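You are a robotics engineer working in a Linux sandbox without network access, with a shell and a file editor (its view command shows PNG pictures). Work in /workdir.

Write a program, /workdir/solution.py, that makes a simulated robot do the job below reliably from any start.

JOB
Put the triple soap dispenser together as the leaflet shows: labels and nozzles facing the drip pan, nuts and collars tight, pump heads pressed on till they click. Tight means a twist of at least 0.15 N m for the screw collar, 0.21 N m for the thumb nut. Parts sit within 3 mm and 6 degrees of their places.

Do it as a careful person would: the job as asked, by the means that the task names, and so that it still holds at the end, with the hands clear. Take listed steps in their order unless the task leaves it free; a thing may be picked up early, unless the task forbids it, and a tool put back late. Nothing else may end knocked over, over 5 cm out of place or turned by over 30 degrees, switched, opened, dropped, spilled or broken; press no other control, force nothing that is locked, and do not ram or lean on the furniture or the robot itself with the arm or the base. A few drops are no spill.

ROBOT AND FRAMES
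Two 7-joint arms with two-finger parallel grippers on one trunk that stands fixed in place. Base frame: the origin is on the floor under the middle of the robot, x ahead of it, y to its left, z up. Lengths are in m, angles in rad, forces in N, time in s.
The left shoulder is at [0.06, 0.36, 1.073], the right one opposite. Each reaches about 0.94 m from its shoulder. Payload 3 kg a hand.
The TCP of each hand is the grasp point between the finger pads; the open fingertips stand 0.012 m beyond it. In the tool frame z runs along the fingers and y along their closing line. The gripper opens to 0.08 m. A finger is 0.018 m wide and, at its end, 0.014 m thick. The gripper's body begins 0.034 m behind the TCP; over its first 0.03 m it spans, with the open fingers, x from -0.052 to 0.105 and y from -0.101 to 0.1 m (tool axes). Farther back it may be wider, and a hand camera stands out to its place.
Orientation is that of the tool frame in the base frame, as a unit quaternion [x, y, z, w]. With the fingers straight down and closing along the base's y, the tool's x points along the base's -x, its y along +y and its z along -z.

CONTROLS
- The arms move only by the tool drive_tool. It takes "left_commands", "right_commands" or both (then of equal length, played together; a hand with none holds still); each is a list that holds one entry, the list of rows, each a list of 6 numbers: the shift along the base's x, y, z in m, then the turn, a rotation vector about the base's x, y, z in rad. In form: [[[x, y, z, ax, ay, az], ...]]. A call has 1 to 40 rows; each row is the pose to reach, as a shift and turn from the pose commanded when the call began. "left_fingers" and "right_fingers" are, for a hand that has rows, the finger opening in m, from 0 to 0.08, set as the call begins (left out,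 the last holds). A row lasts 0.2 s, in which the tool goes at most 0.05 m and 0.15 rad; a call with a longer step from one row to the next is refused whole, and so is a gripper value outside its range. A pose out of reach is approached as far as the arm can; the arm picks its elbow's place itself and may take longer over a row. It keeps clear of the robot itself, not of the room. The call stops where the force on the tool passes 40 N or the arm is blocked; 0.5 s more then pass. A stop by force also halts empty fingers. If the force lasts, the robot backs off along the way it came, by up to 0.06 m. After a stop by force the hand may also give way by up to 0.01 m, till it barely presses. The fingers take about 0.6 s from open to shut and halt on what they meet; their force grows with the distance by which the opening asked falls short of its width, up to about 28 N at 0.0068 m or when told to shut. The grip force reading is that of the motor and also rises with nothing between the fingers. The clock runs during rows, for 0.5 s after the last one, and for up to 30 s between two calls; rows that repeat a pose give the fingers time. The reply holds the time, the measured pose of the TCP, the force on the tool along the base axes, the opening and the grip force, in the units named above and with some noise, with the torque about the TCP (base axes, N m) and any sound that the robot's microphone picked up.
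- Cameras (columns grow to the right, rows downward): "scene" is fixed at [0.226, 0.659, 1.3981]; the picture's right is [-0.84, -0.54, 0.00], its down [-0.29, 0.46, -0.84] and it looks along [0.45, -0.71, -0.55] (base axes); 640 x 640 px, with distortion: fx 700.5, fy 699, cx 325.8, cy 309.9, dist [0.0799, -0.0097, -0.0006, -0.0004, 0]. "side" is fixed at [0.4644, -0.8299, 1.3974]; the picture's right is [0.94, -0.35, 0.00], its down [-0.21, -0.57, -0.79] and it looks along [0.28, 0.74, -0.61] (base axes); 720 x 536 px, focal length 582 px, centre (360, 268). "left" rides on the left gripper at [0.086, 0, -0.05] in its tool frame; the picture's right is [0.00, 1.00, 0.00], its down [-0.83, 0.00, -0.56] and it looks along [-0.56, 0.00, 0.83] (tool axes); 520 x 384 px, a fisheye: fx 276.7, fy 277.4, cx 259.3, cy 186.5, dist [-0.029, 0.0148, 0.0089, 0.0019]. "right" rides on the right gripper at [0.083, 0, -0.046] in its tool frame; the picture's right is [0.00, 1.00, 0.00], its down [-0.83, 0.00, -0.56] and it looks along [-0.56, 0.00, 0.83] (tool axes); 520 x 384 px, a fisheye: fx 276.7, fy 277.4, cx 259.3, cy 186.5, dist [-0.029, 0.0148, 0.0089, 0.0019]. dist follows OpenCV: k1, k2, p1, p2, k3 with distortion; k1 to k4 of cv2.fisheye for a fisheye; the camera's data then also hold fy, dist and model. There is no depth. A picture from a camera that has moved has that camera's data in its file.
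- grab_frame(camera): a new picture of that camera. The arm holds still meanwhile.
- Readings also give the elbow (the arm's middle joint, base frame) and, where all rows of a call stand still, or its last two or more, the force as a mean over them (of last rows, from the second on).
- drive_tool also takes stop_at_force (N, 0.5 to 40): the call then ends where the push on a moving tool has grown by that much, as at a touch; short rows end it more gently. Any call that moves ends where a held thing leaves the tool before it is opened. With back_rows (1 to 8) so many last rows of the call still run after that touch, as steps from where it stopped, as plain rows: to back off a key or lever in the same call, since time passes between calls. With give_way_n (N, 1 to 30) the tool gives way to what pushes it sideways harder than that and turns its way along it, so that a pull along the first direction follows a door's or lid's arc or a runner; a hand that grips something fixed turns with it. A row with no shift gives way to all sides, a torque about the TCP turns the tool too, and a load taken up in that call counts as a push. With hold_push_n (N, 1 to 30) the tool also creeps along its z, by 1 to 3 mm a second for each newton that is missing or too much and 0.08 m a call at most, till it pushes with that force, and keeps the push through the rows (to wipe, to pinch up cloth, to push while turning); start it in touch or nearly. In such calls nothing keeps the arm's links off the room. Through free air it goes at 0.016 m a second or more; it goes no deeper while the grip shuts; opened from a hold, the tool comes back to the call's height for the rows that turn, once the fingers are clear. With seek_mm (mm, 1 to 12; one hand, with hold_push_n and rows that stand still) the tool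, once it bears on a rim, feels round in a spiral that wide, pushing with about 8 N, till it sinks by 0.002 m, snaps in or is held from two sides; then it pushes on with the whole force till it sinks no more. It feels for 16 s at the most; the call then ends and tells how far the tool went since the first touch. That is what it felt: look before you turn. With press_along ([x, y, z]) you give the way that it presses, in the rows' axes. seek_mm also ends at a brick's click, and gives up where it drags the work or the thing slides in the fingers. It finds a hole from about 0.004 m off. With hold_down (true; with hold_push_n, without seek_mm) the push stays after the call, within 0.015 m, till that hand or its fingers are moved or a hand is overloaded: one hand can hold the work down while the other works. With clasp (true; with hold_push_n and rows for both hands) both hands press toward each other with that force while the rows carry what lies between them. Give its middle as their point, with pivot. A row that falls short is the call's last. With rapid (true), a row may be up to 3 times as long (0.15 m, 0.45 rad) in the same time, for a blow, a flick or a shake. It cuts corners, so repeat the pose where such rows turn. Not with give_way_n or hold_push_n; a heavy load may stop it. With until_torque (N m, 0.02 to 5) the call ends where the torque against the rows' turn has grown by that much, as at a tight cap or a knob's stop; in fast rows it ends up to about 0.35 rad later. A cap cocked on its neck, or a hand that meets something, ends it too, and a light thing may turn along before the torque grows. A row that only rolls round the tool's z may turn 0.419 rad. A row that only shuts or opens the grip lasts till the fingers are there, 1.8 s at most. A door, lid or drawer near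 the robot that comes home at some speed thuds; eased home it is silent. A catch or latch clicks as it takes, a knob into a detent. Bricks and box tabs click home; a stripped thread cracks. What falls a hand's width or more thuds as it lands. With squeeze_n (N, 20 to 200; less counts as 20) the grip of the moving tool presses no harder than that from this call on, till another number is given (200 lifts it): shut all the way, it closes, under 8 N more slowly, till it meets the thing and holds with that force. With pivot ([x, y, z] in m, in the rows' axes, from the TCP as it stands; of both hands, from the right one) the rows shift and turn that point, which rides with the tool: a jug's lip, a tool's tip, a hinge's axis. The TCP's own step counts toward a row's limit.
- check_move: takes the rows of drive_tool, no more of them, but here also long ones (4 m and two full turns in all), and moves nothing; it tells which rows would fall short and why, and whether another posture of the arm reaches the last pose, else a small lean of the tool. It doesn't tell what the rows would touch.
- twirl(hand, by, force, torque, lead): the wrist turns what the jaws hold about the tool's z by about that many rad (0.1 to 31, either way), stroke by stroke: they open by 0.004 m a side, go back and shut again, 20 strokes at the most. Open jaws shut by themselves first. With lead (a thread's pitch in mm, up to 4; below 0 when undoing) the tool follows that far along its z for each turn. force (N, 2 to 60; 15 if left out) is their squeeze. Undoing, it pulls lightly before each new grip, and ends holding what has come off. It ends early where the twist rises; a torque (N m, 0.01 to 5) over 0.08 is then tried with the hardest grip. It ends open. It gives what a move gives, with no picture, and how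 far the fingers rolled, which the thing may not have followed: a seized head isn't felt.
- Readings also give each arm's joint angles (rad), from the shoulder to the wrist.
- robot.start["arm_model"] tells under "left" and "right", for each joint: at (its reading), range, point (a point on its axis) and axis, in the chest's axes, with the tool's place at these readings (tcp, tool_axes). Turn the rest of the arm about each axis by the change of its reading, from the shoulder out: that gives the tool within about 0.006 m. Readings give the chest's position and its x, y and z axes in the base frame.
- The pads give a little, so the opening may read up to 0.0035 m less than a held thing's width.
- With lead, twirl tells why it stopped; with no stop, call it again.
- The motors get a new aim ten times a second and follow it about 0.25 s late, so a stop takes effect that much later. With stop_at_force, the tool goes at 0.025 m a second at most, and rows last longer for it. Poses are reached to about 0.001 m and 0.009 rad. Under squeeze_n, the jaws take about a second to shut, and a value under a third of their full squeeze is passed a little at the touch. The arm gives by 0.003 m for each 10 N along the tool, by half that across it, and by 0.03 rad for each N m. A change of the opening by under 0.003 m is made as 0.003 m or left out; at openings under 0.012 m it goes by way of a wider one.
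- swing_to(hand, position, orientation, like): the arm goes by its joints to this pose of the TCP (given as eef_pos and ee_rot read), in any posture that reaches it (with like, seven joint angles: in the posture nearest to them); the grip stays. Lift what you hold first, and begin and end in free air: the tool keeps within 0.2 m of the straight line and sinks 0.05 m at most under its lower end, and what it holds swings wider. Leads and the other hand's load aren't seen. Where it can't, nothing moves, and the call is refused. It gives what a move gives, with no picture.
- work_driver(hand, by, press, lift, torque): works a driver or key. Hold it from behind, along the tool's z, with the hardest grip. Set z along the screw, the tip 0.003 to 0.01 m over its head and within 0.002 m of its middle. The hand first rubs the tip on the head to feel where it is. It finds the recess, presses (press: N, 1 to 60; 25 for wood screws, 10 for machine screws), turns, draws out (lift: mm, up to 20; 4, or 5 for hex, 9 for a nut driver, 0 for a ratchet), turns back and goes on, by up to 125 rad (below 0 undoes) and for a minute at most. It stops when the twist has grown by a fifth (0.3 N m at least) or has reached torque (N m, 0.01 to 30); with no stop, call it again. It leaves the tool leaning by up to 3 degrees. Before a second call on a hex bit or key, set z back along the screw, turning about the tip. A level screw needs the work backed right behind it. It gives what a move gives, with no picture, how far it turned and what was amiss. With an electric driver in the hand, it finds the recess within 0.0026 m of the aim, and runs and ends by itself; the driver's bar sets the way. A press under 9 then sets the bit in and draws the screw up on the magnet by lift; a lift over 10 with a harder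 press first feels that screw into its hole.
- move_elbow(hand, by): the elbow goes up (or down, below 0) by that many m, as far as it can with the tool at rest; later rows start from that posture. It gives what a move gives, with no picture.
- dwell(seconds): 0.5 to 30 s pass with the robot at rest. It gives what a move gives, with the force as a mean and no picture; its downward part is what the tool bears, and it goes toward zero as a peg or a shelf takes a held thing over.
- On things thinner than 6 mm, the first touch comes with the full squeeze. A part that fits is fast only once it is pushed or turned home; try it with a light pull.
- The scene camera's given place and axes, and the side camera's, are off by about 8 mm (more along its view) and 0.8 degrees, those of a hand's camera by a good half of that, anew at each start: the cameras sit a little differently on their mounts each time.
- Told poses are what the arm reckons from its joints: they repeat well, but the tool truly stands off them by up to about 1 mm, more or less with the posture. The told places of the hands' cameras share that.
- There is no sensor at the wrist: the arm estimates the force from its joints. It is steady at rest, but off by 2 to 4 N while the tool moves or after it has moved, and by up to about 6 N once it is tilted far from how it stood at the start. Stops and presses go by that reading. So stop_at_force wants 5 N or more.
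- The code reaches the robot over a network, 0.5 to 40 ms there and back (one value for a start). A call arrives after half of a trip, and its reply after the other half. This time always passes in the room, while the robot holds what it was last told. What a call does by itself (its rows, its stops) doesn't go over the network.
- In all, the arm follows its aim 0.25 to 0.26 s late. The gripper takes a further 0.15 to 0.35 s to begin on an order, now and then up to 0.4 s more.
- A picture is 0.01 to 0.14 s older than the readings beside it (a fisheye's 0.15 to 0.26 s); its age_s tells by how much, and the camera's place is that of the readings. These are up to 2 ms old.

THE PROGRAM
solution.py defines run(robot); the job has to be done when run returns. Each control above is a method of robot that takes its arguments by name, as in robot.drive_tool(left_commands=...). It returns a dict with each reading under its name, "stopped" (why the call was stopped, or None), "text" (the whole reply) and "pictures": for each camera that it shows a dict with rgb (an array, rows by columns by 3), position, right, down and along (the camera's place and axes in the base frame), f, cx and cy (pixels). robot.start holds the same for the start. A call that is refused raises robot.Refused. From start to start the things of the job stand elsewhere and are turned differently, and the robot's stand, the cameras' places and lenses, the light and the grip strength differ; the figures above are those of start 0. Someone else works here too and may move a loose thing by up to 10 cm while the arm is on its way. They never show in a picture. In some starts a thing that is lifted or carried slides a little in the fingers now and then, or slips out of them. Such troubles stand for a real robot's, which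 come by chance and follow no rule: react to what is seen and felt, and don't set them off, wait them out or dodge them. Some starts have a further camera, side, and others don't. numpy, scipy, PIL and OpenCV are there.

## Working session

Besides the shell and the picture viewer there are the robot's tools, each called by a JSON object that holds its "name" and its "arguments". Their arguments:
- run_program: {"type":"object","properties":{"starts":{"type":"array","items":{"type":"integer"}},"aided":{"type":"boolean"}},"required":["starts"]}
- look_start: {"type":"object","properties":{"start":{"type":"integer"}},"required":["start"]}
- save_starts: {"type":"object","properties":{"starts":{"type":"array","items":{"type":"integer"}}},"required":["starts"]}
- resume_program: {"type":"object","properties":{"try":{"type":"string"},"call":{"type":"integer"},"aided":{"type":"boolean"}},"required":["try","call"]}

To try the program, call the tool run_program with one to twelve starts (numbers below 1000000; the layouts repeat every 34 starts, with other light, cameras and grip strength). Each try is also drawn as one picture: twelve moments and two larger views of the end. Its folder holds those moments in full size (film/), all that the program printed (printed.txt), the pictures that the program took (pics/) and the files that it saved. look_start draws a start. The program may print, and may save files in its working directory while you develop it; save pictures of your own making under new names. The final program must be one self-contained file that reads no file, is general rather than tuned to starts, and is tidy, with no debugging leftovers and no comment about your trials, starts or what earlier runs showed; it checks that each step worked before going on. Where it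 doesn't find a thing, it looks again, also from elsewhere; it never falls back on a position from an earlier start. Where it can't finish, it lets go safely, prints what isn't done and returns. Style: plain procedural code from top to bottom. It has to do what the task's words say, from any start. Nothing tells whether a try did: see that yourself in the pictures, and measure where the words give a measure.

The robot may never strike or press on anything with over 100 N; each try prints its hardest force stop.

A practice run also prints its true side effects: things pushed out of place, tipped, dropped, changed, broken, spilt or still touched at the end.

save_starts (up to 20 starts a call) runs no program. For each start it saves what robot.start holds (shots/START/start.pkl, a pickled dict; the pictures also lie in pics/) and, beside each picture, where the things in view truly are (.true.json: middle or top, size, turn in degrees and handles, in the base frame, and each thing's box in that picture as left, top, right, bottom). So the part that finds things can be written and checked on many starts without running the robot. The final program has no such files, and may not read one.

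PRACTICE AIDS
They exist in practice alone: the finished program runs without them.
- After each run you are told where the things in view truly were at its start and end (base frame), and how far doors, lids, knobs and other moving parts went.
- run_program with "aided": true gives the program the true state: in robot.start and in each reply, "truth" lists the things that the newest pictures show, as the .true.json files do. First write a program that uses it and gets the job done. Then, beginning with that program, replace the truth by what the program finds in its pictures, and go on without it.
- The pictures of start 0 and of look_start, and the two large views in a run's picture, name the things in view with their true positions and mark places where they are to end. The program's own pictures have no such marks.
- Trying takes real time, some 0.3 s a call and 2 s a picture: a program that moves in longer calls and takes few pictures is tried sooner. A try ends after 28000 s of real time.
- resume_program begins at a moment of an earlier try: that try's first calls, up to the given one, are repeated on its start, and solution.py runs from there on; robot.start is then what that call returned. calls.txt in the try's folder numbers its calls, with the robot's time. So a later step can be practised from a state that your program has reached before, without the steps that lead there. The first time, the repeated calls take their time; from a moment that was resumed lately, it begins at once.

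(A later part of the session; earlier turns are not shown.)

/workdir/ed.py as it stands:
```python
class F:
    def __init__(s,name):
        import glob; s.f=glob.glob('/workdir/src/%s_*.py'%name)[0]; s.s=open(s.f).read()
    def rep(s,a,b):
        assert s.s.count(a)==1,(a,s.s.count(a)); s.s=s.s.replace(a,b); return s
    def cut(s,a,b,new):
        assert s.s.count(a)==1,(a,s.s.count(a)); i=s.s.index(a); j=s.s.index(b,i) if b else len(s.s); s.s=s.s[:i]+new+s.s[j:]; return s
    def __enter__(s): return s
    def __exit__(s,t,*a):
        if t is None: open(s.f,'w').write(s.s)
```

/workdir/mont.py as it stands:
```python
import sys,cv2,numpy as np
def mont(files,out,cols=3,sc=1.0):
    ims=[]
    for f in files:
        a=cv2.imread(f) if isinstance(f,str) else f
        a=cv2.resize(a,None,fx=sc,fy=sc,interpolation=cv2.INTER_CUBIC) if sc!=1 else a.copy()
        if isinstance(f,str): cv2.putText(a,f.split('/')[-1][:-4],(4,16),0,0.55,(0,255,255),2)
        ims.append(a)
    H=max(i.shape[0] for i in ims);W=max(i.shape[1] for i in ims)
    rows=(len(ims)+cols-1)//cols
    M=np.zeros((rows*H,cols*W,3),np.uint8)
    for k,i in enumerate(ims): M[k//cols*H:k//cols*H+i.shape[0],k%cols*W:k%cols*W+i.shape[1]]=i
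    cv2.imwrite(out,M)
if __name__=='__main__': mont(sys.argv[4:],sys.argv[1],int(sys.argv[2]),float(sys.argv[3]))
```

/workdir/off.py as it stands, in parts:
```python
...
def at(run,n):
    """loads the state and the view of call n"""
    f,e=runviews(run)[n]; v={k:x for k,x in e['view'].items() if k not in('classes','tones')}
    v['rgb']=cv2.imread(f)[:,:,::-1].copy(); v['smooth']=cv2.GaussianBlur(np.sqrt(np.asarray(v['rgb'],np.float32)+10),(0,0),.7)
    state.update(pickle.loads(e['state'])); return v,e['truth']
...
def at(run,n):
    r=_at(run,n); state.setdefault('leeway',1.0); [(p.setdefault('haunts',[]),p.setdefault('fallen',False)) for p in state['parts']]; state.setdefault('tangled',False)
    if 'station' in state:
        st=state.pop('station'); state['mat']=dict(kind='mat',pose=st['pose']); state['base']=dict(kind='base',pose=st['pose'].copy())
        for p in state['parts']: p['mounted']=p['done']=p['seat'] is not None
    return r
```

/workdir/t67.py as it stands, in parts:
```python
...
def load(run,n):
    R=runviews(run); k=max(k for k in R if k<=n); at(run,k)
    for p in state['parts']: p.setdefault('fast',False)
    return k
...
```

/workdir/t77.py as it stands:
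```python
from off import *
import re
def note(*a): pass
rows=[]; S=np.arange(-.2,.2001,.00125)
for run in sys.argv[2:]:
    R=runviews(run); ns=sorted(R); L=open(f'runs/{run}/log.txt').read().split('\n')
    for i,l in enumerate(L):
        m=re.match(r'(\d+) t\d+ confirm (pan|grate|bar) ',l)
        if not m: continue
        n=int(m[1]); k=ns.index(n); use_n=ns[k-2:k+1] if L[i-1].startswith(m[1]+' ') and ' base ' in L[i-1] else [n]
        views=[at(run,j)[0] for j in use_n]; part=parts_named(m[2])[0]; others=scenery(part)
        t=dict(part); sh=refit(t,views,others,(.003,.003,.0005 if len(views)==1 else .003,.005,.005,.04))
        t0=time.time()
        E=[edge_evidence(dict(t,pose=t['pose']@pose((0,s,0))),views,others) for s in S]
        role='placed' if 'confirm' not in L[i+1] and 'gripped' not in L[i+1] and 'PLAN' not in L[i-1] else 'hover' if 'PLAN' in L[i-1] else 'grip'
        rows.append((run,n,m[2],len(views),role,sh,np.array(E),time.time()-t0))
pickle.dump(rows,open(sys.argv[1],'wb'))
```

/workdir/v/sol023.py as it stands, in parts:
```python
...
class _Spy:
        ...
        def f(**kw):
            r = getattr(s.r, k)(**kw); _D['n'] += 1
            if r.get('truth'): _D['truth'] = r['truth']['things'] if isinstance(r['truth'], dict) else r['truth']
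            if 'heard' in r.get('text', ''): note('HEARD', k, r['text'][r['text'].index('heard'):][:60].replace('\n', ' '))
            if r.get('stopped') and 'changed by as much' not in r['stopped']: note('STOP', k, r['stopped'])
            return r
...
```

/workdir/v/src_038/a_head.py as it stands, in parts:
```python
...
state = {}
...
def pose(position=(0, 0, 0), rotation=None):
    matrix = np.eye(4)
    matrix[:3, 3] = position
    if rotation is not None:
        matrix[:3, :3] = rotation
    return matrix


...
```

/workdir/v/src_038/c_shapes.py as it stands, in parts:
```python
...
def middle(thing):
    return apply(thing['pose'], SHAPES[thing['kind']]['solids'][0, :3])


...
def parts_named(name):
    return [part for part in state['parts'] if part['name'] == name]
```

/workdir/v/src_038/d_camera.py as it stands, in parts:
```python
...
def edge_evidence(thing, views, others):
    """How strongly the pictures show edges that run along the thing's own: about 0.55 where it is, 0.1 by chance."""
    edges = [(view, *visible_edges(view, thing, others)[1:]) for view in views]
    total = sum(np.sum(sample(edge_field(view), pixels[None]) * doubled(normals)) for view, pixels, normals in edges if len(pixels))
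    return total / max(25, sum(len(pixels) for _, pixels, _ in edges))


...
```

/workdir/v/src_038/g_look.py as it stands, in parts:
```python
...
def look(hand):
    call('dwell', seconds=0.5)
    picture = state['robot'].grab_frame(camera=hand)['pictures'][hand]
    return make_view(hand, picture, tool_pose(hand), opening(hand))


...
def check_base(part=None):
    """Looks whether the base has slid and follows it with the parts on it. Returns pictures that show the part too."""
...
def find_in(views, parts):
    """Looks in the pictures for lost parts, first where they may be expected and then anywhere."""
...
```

```bash
cd /workdir; sed -e "s/(pan|grate|bar)/(pan)/" -e "s/dict(t,pose=t\['pose'\]@pose((0,s,0)))/dict(t,kind='pe',pose=t['pose']@pose((0,s,0)))/" -e "s/^rows=\[\]/SHAPES['pe']=shape([box(0.0248,sorted((s*0.0926,s*0.0952)),(0,0.0177)) for s in (1,-1)],[PAN]); rows=[]/" t77.py > t79.py; time (python t79.py v/e1.pkl $(cd runs; ls -d 038_* 036_*) & python t79.py v/e2.pkl $(cd runs; ls -d 037_* 032_*|grep -v 192); wait); cat > t78.py <<'EOF'
import pickle,numpy as np
R=pickle.load(open('v/e1.pkl','rb'))+pickle.load(open('v/e2.pkl','rb')); S=np.arange(-.2,.2001,.00125); c=160
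for role,nv in (('hover',1),('grip',1),('placed',1),('placed',3)):
    r=[x for x in R if x[4]==role and x[3]==nv]
    G=np.array([x[6][c-80:c+81].max()-x[6][c-2:c+3].max() for x in r])
    print(role,nv,len(r),'false gain',np.percentile(G,(50,90,100)).round(3),[(x[0][-3:],x[1],round(g,2),round(S[c-80+x[6][c-80:c+81].argmax()],3)) for x,g in zip(r,G) if g>.08])
    for k in (-64,-40,-24,-12,12,24,40,64):
        g=np.array([x[6][c+k-80:c+k+81].max()-x[6][c+k-2:c+k+3].max() for x in r]); ok=np.array([abs(x[6][c+k-80:c+k+81].argmax()-80+k)<=2 for x in r])
        print('   %4d mm: >.1 %.2f >.2 %.2f right %.2f'%(k*1.25,(g>.1).mean(),(g>.2).mean(),ok.mean()),end='' if k not in(-12,64) else '\n')
EOF
python t78.py | sed 's/np.float64//g'
```

```text
hover 1 53 false gain [0.074 0.195 0.248] [('141', 89, (0.08), (-0.022)), ('142', 89, (0.1), (0.025)), ('147', 89, (0.11), (0.006)), ('153', 89, (0.12), (0.024)), ('213', 89, (0.11), (0.024)), ('216', 89, (0.09), (0.024)), ('217', 91, (0.2), (-0.027)), ('219', 89, (0.19), (0.025)), ('222', 88, (0.09), (0.023)), ('223', 89, (0.1), (0.024)), ('227', 89, (0.09), (0.025)), ('228', 89, (0.08), (0.024)), ('235', 89, (0.2), (0.024)), ('107', 88, (0.1), (0.023)), ('108', 89, (0.2), (0.025)), ('111', 88, (0.09), (0.026)), ('120', 88, (0.11), (0.024)), ('125', 89, (0.12), (0.024)), ('129', 89, (0.2), (0.025)), ('133', 88, (0.13), (0.023)), ('180', 89, (0.09), (0.025)), ('187', 148, (0.1), (-0.024)), ('196', 89, (0.25), (0.025)), ('200', 92, (0.22), (0.065)), ('202', 89, (0.15), (0.043))]
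    -80 mm: >.1 0.98 >.2 0.94 right 0.60    -50 mm: >.1 0.91 >.2 0.85 right 0.32    -30 mm: >.1 0.75 >.2 0.68 right 0.32    -15 mm: >.1 0.87 >.2 0.68 right 0.32
     15 mm: >.1 0.85 >.2 0.38 right 0.32     30 mm: >.1 0.68 >.2 0.36 right 0.32     50 mm: >.1 0.98 >.2 0.92 right 0.32     80 mm: >.1 0.96 >.2 0.96 right 0.43
grip 1 50 false gain [0.193 0.479 0.574] [('136', 96, (0.4), (-0.064)), ('139', 95, (0.28), (-0.076)), ('141', 118, (0.19), (-0.064)), ('142', 93, (0.4), (0.061)), ('152', 95, (0.39), (-0.075)), ('153', 93, (0.22), (0.079)), ('213', 93, (0.49), (0.054)), ('216', 93, (0.52), (0.066)), ('217', 95, (0.47), (-0.057)), ('219', 93, (0.15), (0.07)), ('222', 92, (0.52), (0.056)), ('223', 93, (0.38), (0.054)), ('227', 93, (0.09), (0.06)), ('228', 93, (0.23), (0.085)), ('232', 95, (0.26), (0.085)), ('235', 93, (0.31), (0.058)), ('102', 96, (0.3), (-0.076)), ('105', 95, (0.57), (-0.064)), ('107', 92, (0.23), (0.049)), ('111', 92, (0.22), (0.085)), ('120', 92, (0.26), (0.09)), ('121', 92, (0.19), (0.099)), ('121', 120, (0.28), (0.063)), ('125', 93, (0.55), (0.049)), ('130', 95, (0.48), (0.079)), ('132', 96, (0.14), (-0.069)), ('133', 92, (0.41), (0.089)), ('177', 96, (0.26), (-0.045)), ('180', 93, (0.2), (0.055)), ('196', 93, (0.18), (0.064)), ('200', 96, (0.42), (0.065)), ('200', 197, (0.09), (-0.082))]
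    -80 mm: >.1 0.78 >.2 0.40 right 0.42    -50 mm: >.1 0.88 >.2 0.66 right 0.36    -30 mm: >.1 0.96 >.2 0.88 right 0.28    -15 mm: >.1 0.96 >.2 0.90 right 0.28
     15 mm: >.1 0.98 >.2 0.92 right 0.28     30 mm: >.1 0.96 >.2 0.88 right 0.28     50 mm: >.1 0.78 >.2 0.56 right 0.30     80 mm: >.1 0.70 >.2 0.34 right 0.30
placed 1 32 false gain [0.041 0.135 0.25 ] [('139', 109, (0.13), (-0.044)), ('142', 106, (0.14), (0.024)), ('147', 132, (0.11), (-0.024)), ('216', 106, (0.15), (0.023)), ('219', 106, (0.1), (0.024)), ('222', 105, (0.12), (0.028)), ('105', 109, (0.25), (-0.027)), ('129', 106, (0.14), (0.023)), ('133', 105, (0.1), (0.021))]
    -80 mm: >.1 1.00 >.2 0.97 right 0.56    -50 mm: >.1 0.97 >.2 0.84 right 0.38    -30 mm: >.1 0.72 >.2 0.69 right 0.38    -15 mm: >.1 0.94 >.2 0.72 right 0.38
     15 mm: >.1 0.88 >.2 0.50 right 0.38     30 mm: >.1 0.56 >.2 0.38 right 0.38     50 mm: >.1 1.00 >.2 0.78 right 0.38     80 mm: >.1 1.00 >.2 0.97 right 0.53
placed 3 14 false gain [0.    0.    0.122] [('200', 126, (0.12), (0.066))]
    -80 mm: >.1 1.00 >.2 1.00 right 0.93    -50 mm: >.1 1.00 >.2 1.00 right 0.93    -30 mm: >.1 1.00 >.2 1.00 right 0.93    -15 mm: >.1 1.00 >.2 1.00 right 0.93
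     15 mm: >.1 1.00 >.2 1.00 right 0.93     30 mm: >.1 1.00 >.2 1.00 right 0.93     50 mm: >.1 1.00 >.2 0.93 right 0.93     80 mm: >.1 1.00 >.2 0.93 right 0.93
real	1m24.608s
user	2m35.899s
sys	0m1.729s
```

```bash
cd /workdir; time (timeout 575 python t77.py v/e1.pkl $(cd runs; ls -d 038_* 036_*) & timeout 575 python t77.py v/e2.pkl $(cd runs; ls -d 037_* 032_*|grep -v 192); wait); cat > t78.py <<'EOF'
import pickle,numpy as np
R=pickle.load(open('v/e1.pkl','rb'))+pickle.load(open('v/e2.pkl','rb')); S=np.arange(-.2,.2001,.00125); c=160
far=abs(np.arange(-80,81))>=16
def gain(E,c): return E[c-80:c+81][far].max()-E[c-2:c+3].max()
for kind in ('pan','grate','bar'):
  for role,nv in (('hover',1),('grip',1),('placed',1),('placed',3)):
    r=[x for x in R if x[2]==kind and x[4]==role and x[3]==nv]
    if not r: continue
    G=np.array([gain(x[6],c) for x in r])
    print(kind,role,nv,len(r),'false',np.percentile(G,(50,90,100)).round(3),[(x[0][-3:],x[1],round(g,2)) for x,g in zip(r,G) if g>.025])
    print('    ',' '.join('%d:%.2f/%.2f'%(k*1.25,*[np.mean([gain(x[6],c+k)>m for x in r]) for m in (.04,.06)]) for k in (-72,-56,-40,-24,24,40,56,72)))
EOF
python t78.py | sed 's/np.float64//g'
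```

```text
pan hover 1 53 false [0.001 0.033 0.153] [('141', 89, (0.03)), ('147', 114, (0.03)), ('219', 89, (0.05)), ('235', 89, (0.03)), ('107', 88, (0.03)), ('129', 89, (0.03)), ('200', 92, (0.15)), ('200', 148, (0.04)), ('200', 193, (0.04))]
     -90:1.00/1.00 -70:1.00/1.00 -50:0.92/0.89 -30:0.70/0.66 30:0.53/0.42 50:1.00/0.96 70:0.98/0.98 90:1.00/1.00
pan grip 1 50 false [0.009 0.032 0.197] [('136', 96, (0.03)), ('152', 95, (0.04)), ('153', 93, (0.03)), ('187', 152, (0.07)), ('191', 96, (0.03)), ('199', 92, (0.06)), ('200', 96, (0.2)), ('200', 152, (0.03))]
     -90:1.00/0.98 -70:0.88/0.86 -50:0.68/0.68 -30:0.66/0.66 30:0.40/0.38 50:0.42/0.38 70:0.78/0.76 90:1.00/0.98
pan placed 1 32 false [0.008 0.032 0.04 ] [('138', 110, (0.03)), ('218', 109, (0.03)), ('219', 106, (0.04)), ('177', 110, (0.04)), ('187', 165, (0.03)), ('196', 106, (0.03))]
     -90:1.00/1.00 -70:1.00/1.00 -50:0.97/0.91 -30:0.69/0.66 30:0.44/0.38 50:0.94/0.84 70:1.00/1.00 90:1.00/1.00
pan placed 3 14 false [-0.154 -0.133  0.075] [('200', 126, (0.07))]
     -90:1.00/1.00 -70:1.00/1.00 -50:1.00/1.00 -30:1.00/1.00 30:1.00/1.00 50:1.00/0.93 70:0.93/0.93 90:1.00/1.00
grate hover 1 47 false [-0.101 -0.07  -0.009] []
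     -90:1.00/1.00 -70:1.00/1.00 -50:1.00/1.00 -30:1.00/1.00 30:1.00/0.98 50:1.00/1.00 70:1.00/1.00 90:1.00/1.00
grate grip 1 47 false [-0.113 -0.088 -0.054] []
     -90:1.00/1.00 -70:1.00/1.00 -50:1.00/1.00 -30:1.00/1.00 30:1.00/0.98 50:1.00/1.00 70:1.00/1.00 90:1.00/1.00
grate placed 1 43 false [-0.063  0.017  0.069] [('130', 150, (0.04)), ('199', 127, (0.03)), ('202', 145, (0.07))]
     -90:1.00/1.00 -70:1.00/1.00 -50:1.00/1.00 -30:1.00/1.00 30:0.95/0.93 50:1.00/1.00 70:1.00/1.00 90:1.00/1.00
grate placed 3 4 false [-0.371 -0.328 -0.31 ] []
     -90:1.00/1.00 -70:1.00/1.00 -50:1.00/1.00 -30:1.00/1.00 30:1.00/1.00 50:1.00/1.00 70:1.00/1.00 90:1.00/1.00
bar hover 1 92 false [-0.143 -0.047  0.001] []
     -90:1.00/1.00 -70:0.90/0.80 -50:1.00/1.00 -30:1.00/1.00 30:1.00/1.00 50:1.00/1.00 70:1.00/1.00 90:1.00/1.00
bar grip 1 92 false [-0.02   0.008  0.035] [('141', 169, (0.04)), ('222', 140, (0.03))]
     -90:1.00/1.00 -70:0.82/0.73 -50:1.00/1.00 -30:1.00/1.00 30:1.00/1.00 50:1.00/1.00 70:0.70/0.48 90:1.00/1.00
bar placed 1 76 false [-0.149 -0.021  0.009] []
     -90:1.00/1.00 -70:0.89/0.80 -50:1.00/1.00 -30:1.00/1.00 30:1.00/1.00 50:1.00/1.00 70:0.96/0.89 90:1.00/1.00
bar placed 3 14 false [-0.108 -0.087 -0.081] []
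     -90:1.00/1.00 -70:1.00/1.00 -50:1.00/1.00 -30:1.00/1.00 30:1.00/1.00 50:1.00/1.00 70:1.00/1.00 90:1.00/1.00
real	5m30.155s
user	10m37.359s
sys	0m5.450s
```

```bash
cd /workdir; cat > e.py <<'EOF'
from ed import F
with F('h') as f:
    f.rep('''def confirm(part, views, spread=0.003):''', '''def slid_lengthwise(part, views, others):
    """The pose farther along a long part's length that suits the pictures better, in a list, if there is one."""
    shifts = np.arange(-0.1, 0.1, 0.00125)
    places = [part['pose'] @ pose((0, shift, 0)) for shift in shifts]
    evidence = np.array([edge_evidence(dict(part, pose=place), views, others) for place in places])
    best = np.argmax(np.where(abs(shifts) < 0.02, -1, evidence))
    gain = evidence[best] - evidence[abs(shifts) < 0.003].max()
    return [places[best]] if gain > (0.06 if len(views) == 1 else 0) else []


def confirm(part, views, spread=0.003):''')
    f.rep("""    unsure = share < 0.3 or np.linalg.norm(middle(trial) - middle(part)) > 0.01
""", """    elsewhere = slid_lengthwise(trial, views, others) if part['kind'] in ('pan', 'grate', 'bar') else []
    unsure = share < 0.3 or np.linalg.norm(middle(trial) - middle(part)) > 0.01 or elsewhere
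""")
    f.rep("part.update(lost=True, doubted=True)\n", "part.update(lost=True, doubted=True, haunts=elsewhere + part['haunts'])\n")
    f.rep("""    confirm(part, check_base(part) if mounted and state['base doubted'] else [look(hand)], 0.0015)
""", """    thorough = mounted and (state['base doubted'] or part['kind'] == 'pan')
    confirm(part, check_base(part) if thorough else [look(hand)], 0.0015)
""")
EOF
PYTHONPATH=. python e.py; cat > t80.py <<'EOF'
from off import *
run='037_start200'
for ns in ((92,),(96,),(115,121,126)):
    views=[at(run,n)[0] for n in ns]; p=parts_named('pan')[0]; old=p['pose']
    try: confirm(p,views); print('passed')
    except Mishap as m: print(m,[ (np.linalg.inv(old)@h)[:3,3] for h in p['haunts']])
h=p['haunts']; views=[at(run,n)[0] for n in (132,138,143)]; p=parts_named('pan')[0]; p['haunts']=h
find_in(views,[p]); print(p['lost'],(np.linalg.inv(old)@p['pose'])[:3,3])
EOF
python t80.py
```

```text
confirm pan 0.47619047619047616 0.6425837 0.3771067035171106 [-4.1845 -0.2465 -0.3223] 
the pan is not where it was [array([-0.004 ,  0.0648, -0.0003])]
confirm pan 0.3333333333333333 0.48200908 0.28472119489227005 [ 0.0186 -0.0002 -0.01  ] 
the pan is not where it was [array([ 0.   ,  0.065, -0.   ])]
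confirm pan 0.34651162790697676 0.8079199 0.2900307662328366 [-0.5917 -0.2271  1.5972] 
the pan is not where it was [array([-0.0013,  0.066 ,  0.0016])]
found pan 0.5013500063500029 
False [-0.0013  0.066   0.0031]
```

```bash
cd /workdir; for f in src/[a-h]_*.py src/z_main.py; do awk -v f=$f 'length>130 && !/# DEV$/ {print substr(f,5,1) ":" NR ": " $0}' $f; done
```

```text
c:31: HOLDERS = {'pump': [(x, -0.223, 0.104) for x in (-0.111, -0.045, 0.021)], 'bar': [(0.083, 0, 0.012)], 'grate': [(-0.16, -0.114, 0.01)]}
c:57:     'grate': shape([], [GRATE, TAB], [top_of(GRATE), top_of(TAB), *[box(0.0162, (y - 0.003, y + 0.003), (0.0105, 0.0105)) for y in (-0.055, 0.055)],
c:60:     'bar': shape([], [BAR], [top_of(BAR), *[ring(0.0139, 0.0061, y) for y in POCKETS.values()], *[ring(0.0038, 0.0061, y) for y in POSTS]]),
c:65:     'head': shape([cylinder(0.01, (0, 0.016)), cylinder(0.012, (0.0163, 0.0195)), box((-0.0517, -0.012), 0.0042, (0.014, 0.0195))],
c:157: SKIN = {kind: surface_points(SHAPES[kind]['solids'], 0.004) for kind in ('pan', 'grate', 'flask', 'bar', 'nut', 'pump', 'collar', 'head')}
d:120:     total = sum(np.sum(sample(edge_field(view), pixels[None]) * doubled(normals)) for view, pixels, normals in edges if len(pixels))
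d:185:                 np.sum((project(view, apply(place, points), mount + values[6:] if with_mount else None) - targets) * normals, axis=1)
e:17: TUMBLES = {'collar': [(0, 90, 360), (180, 0, 1)], 'nut': [(0, 90, 360), (180, 0, 1)], 'head': [(85, -8, 360), (-85, -8, 360), (180, 0, 360)]}
e:87: TIPPINGS = Rotation.from_rotvec([(x, y, 0) for x in range(-20, 21) for y in range(-20, 21) if np.hypot(x, y) < 21], degrees=True).as_matrix()
e:146:     worth = [np.mean(visible(view, skin, others)) ** 2 / np.linalg.norm(camera_pose(view)[:3, 3] - middle(thing)) for view in views]
e:186:     allowed = room_around((CELLS + ground[..., None] * UP).reshape(-1, 3), [dict(state['mat'], kind='backdrop')]).reshape(ground.shape) > 0.006
e:198:         occupied = on_table * np.min([occupancy(part, views, masks, cells + (ground + level)[..., None] * UP) for level in levels], axis=0)
e:310:     flask.update(pose=flask['pose'] @ pose(rotation=turn(UP, best * np.pi / 2)), faces=np.roll(faces, -best), sureness=np.roll(sureness, -best))
f:38:     return max(0, (0.006 - fingers.min()) / 0.005, (0.016 - body.min()) / 0.014, (0.006 - carried.min(initial=1)) / 0.005) / state['leeway']
f:102:     return [dict(tool=pose(point, swing(UP, unit(np.array(top))) @ downward(*np.radians([yaw, lean]))) @ pose((0, 0, -back)), width=width,
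f:116:         + [grip for z in (0.012, 0.025) for grip in grips_at((0, 0, z), 0.048, range(0, 360, 90), (125, -125, 140, -140), 0.3, (0.008,))],
f:123:         'nut': grips_at((0, 0, 0.015), 0.0273, around, both + steep, backs=(0, 0.003)) + grips_at((0, 0, 0.014), 0.0273, (0, 180), steep, backs=(0.006,))
f:124:         + grips_at((0, 0, 0.012), 0.0273, (0, 180), level, backs=(0.001,)) + grips_at((0, 0, 0.004), 0.0273, around, under, backs=(0.003, 0.006))
f:126:         'head': grips_at((0, 0, 0.015), 0.0233, [a + b for a in (0, 180) for b in (0, 15, -15, 28, -28)], both + steep, backs=(0, 0.003, 0.007, 0.01))
f:128:            for grip in grips_at((-0.02, y, 0.015), 0.0628, (90, 270), both + steep + (18, -18, 30, -30), 0.1 + 100 * abs(y), (0, 0.003, 0.006))]
f:129:         + [grip for x in (-0.026, -0.04) for grip in grips_at((x, 0, 0.019), 0.0084, (0, 180), both + steep, 0.4, (0, 0.005), rough=True)]
f:133:            for grip in grips_at((-0.0195, y, 0.018), 0.0628, (90, 270), both + steep, 0.3, (0.003, 0.006), top=(0.22, 0, 1), rough=True)]
f:135:            for grip in grips_at(point, width, (0, 180), both + steep + (30, -30), 0.3, (0.004, 0.008), top=(0, side, 0), rough=True)]
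f:141:         'bar': [grip for y in (0, 0.035, -0.035) for grip in grips_at((0, y, 0.006), 0.0438, (90, 270), both, 3 * abs(y), (0, 0.007))]
f:143:            for grip in grips_at((0, side * y, 0.008), width, (0, 180), (0, 6, -6, 12, -12, 18, -18, -23, -26, -30), cost, spare=0.0154, rough=True)]}
f:145:         grips[kind] += [dict(grip, open=grip['width'] + 0.006, release=grip['width'] + 0.006, cost=grip['cost'] + 0.4) for grip in grips[kind]]
f:148:             SHAPES[kind]['solids'], apply(grip['tool'], np.vstack([finger_skin(grip['release']), HAND_SKIN[HAND_SKIN[:, 2] > -0.05]]))).min() > 0.001]
f:181:                  if all(room_around(skin + (height + more) * UP, things).min() > 0.0006 for more in (-0.003, 0.002, 0.007, 0.012))), 0.13)
f:217:             best = dict(cost=cost + pick['cost'] + place['cost'], part=part, hand=hand, grip=grip, goal=goal, pick=pick, place=place)
f:243:     """How to take the bar from behind the base, if possible onto the supports that the grate has left. None if there is no way."""
f:248:         goals = [dict(pose=place, spare=True, cost=0) for place in places if room_around(apply(place, SKIN['bar']), known_parts(bar)).min() > 0.002]
f:261:     goals = goals + [dict(pose=place, spare=True, cost=1.2 * (2 - place[2, 2])) for place in places if place[2, 2] > part['pose'][2, 2] + 0.4]
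f:264:     stops = [dict(pose=place, spare=True, cost=cost + 0.3 * gap(place, goals[0]['pose'])[0]) for place, cost in zip(places, least)]
f:294:             plan = places and plan_transfer(other, [dict(pose=place, spare=True, cost=gap(place, other['pose'])[0]) for place in places], {}, 4)
g:67:     call('swing_to', hand=hand, position=PARKED[hand][:3, 3].tolist(), orientation=[0, 1, 0, 0], like=[0, -0.5, 0, 2.4, 0, 1.2, 0])
g:109:             found.append((strain(hand, tool) + 3 * np.linalg.norm(sight) + 5 * across + hidden + 0.3 * (hand != state['hand']), hand, tool, unit(sight)))
g:185:     return [dict(trial, score=trial['score'] * (coloured_share(trial, views, scenery()) - 0.7) / 0.15) for trial in trials if trial['score'] > 0]
g:248:     tool = next((tool for tool in tools if is_clear(hand, along_line(shifted(tool, 0.07 * UP), -0.063 * UP), 0, things, limit=0.2)), None)
h:5: # How far above its seat a part may stop and still be in it, and by what shifts along the tool's x and y and turns to try again if it isn't.
h:6: SEAT_PLAY = {'pan': 0.0022, 'grate': 0.0035, 'flask': 0.007, 'bar': 0.006, 'nut': 0.004, 'pump': 0.005, 'collar': 0.004, 'head': 0.004}
h:178:     pass_over(hand, above, opening(hand), obstacles(part), lambda corner: carry(plan, corner, step=0.03), apply(plan['held'], SKIN[kind]))
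h:321:     plans = [plan_move(part, goals_at(part['kind'], support, offset)) for part in parts if part['mounted'] or not any(p['mounted'] for p in parts)]
h:322:     plan = min(filter(None, plans), key=lambda plan: plan['cost'], default=None) or next(filter(None, map(plan_clearing, parts)), None)
h:380:     """Turns a nut or a collar on in short strokes from that pose until it no longer follows the fingers. Tells whether it is tight.
h:451:     part['pose'] = shifted(part['pose'], (support['pose'][2, 3] + offset[2] - TRAVEL[kind] * part['fast'] - part['pose'][2, 3]) * UP)
h:474:         hand, tool = come_down_on(dict(collar, pose=shifted(collar['pose'], (head['pose'] - collar['pose'])[:3, 3] * (0.5, 0.5, 0))), grip, STROKE / 2)
z:40:                   pose=None, haunts=[], lost=True, missing=False, fallen=False, doubted=False, mounted=False, fast=False, done=False)
z:42:     state.update({'robot': robot, 'readings': dict(robot.start), 'aim': {}, 'free moves': {}, 'hand': 'left', 'retreat': None, 'carrying': None,
z:45:                   'base doubted': False, 'tangled': False, 'leeway': 1.0, 'parts': parts, 'setbacks': [], 'random': np.random.default_rng(0)})
```

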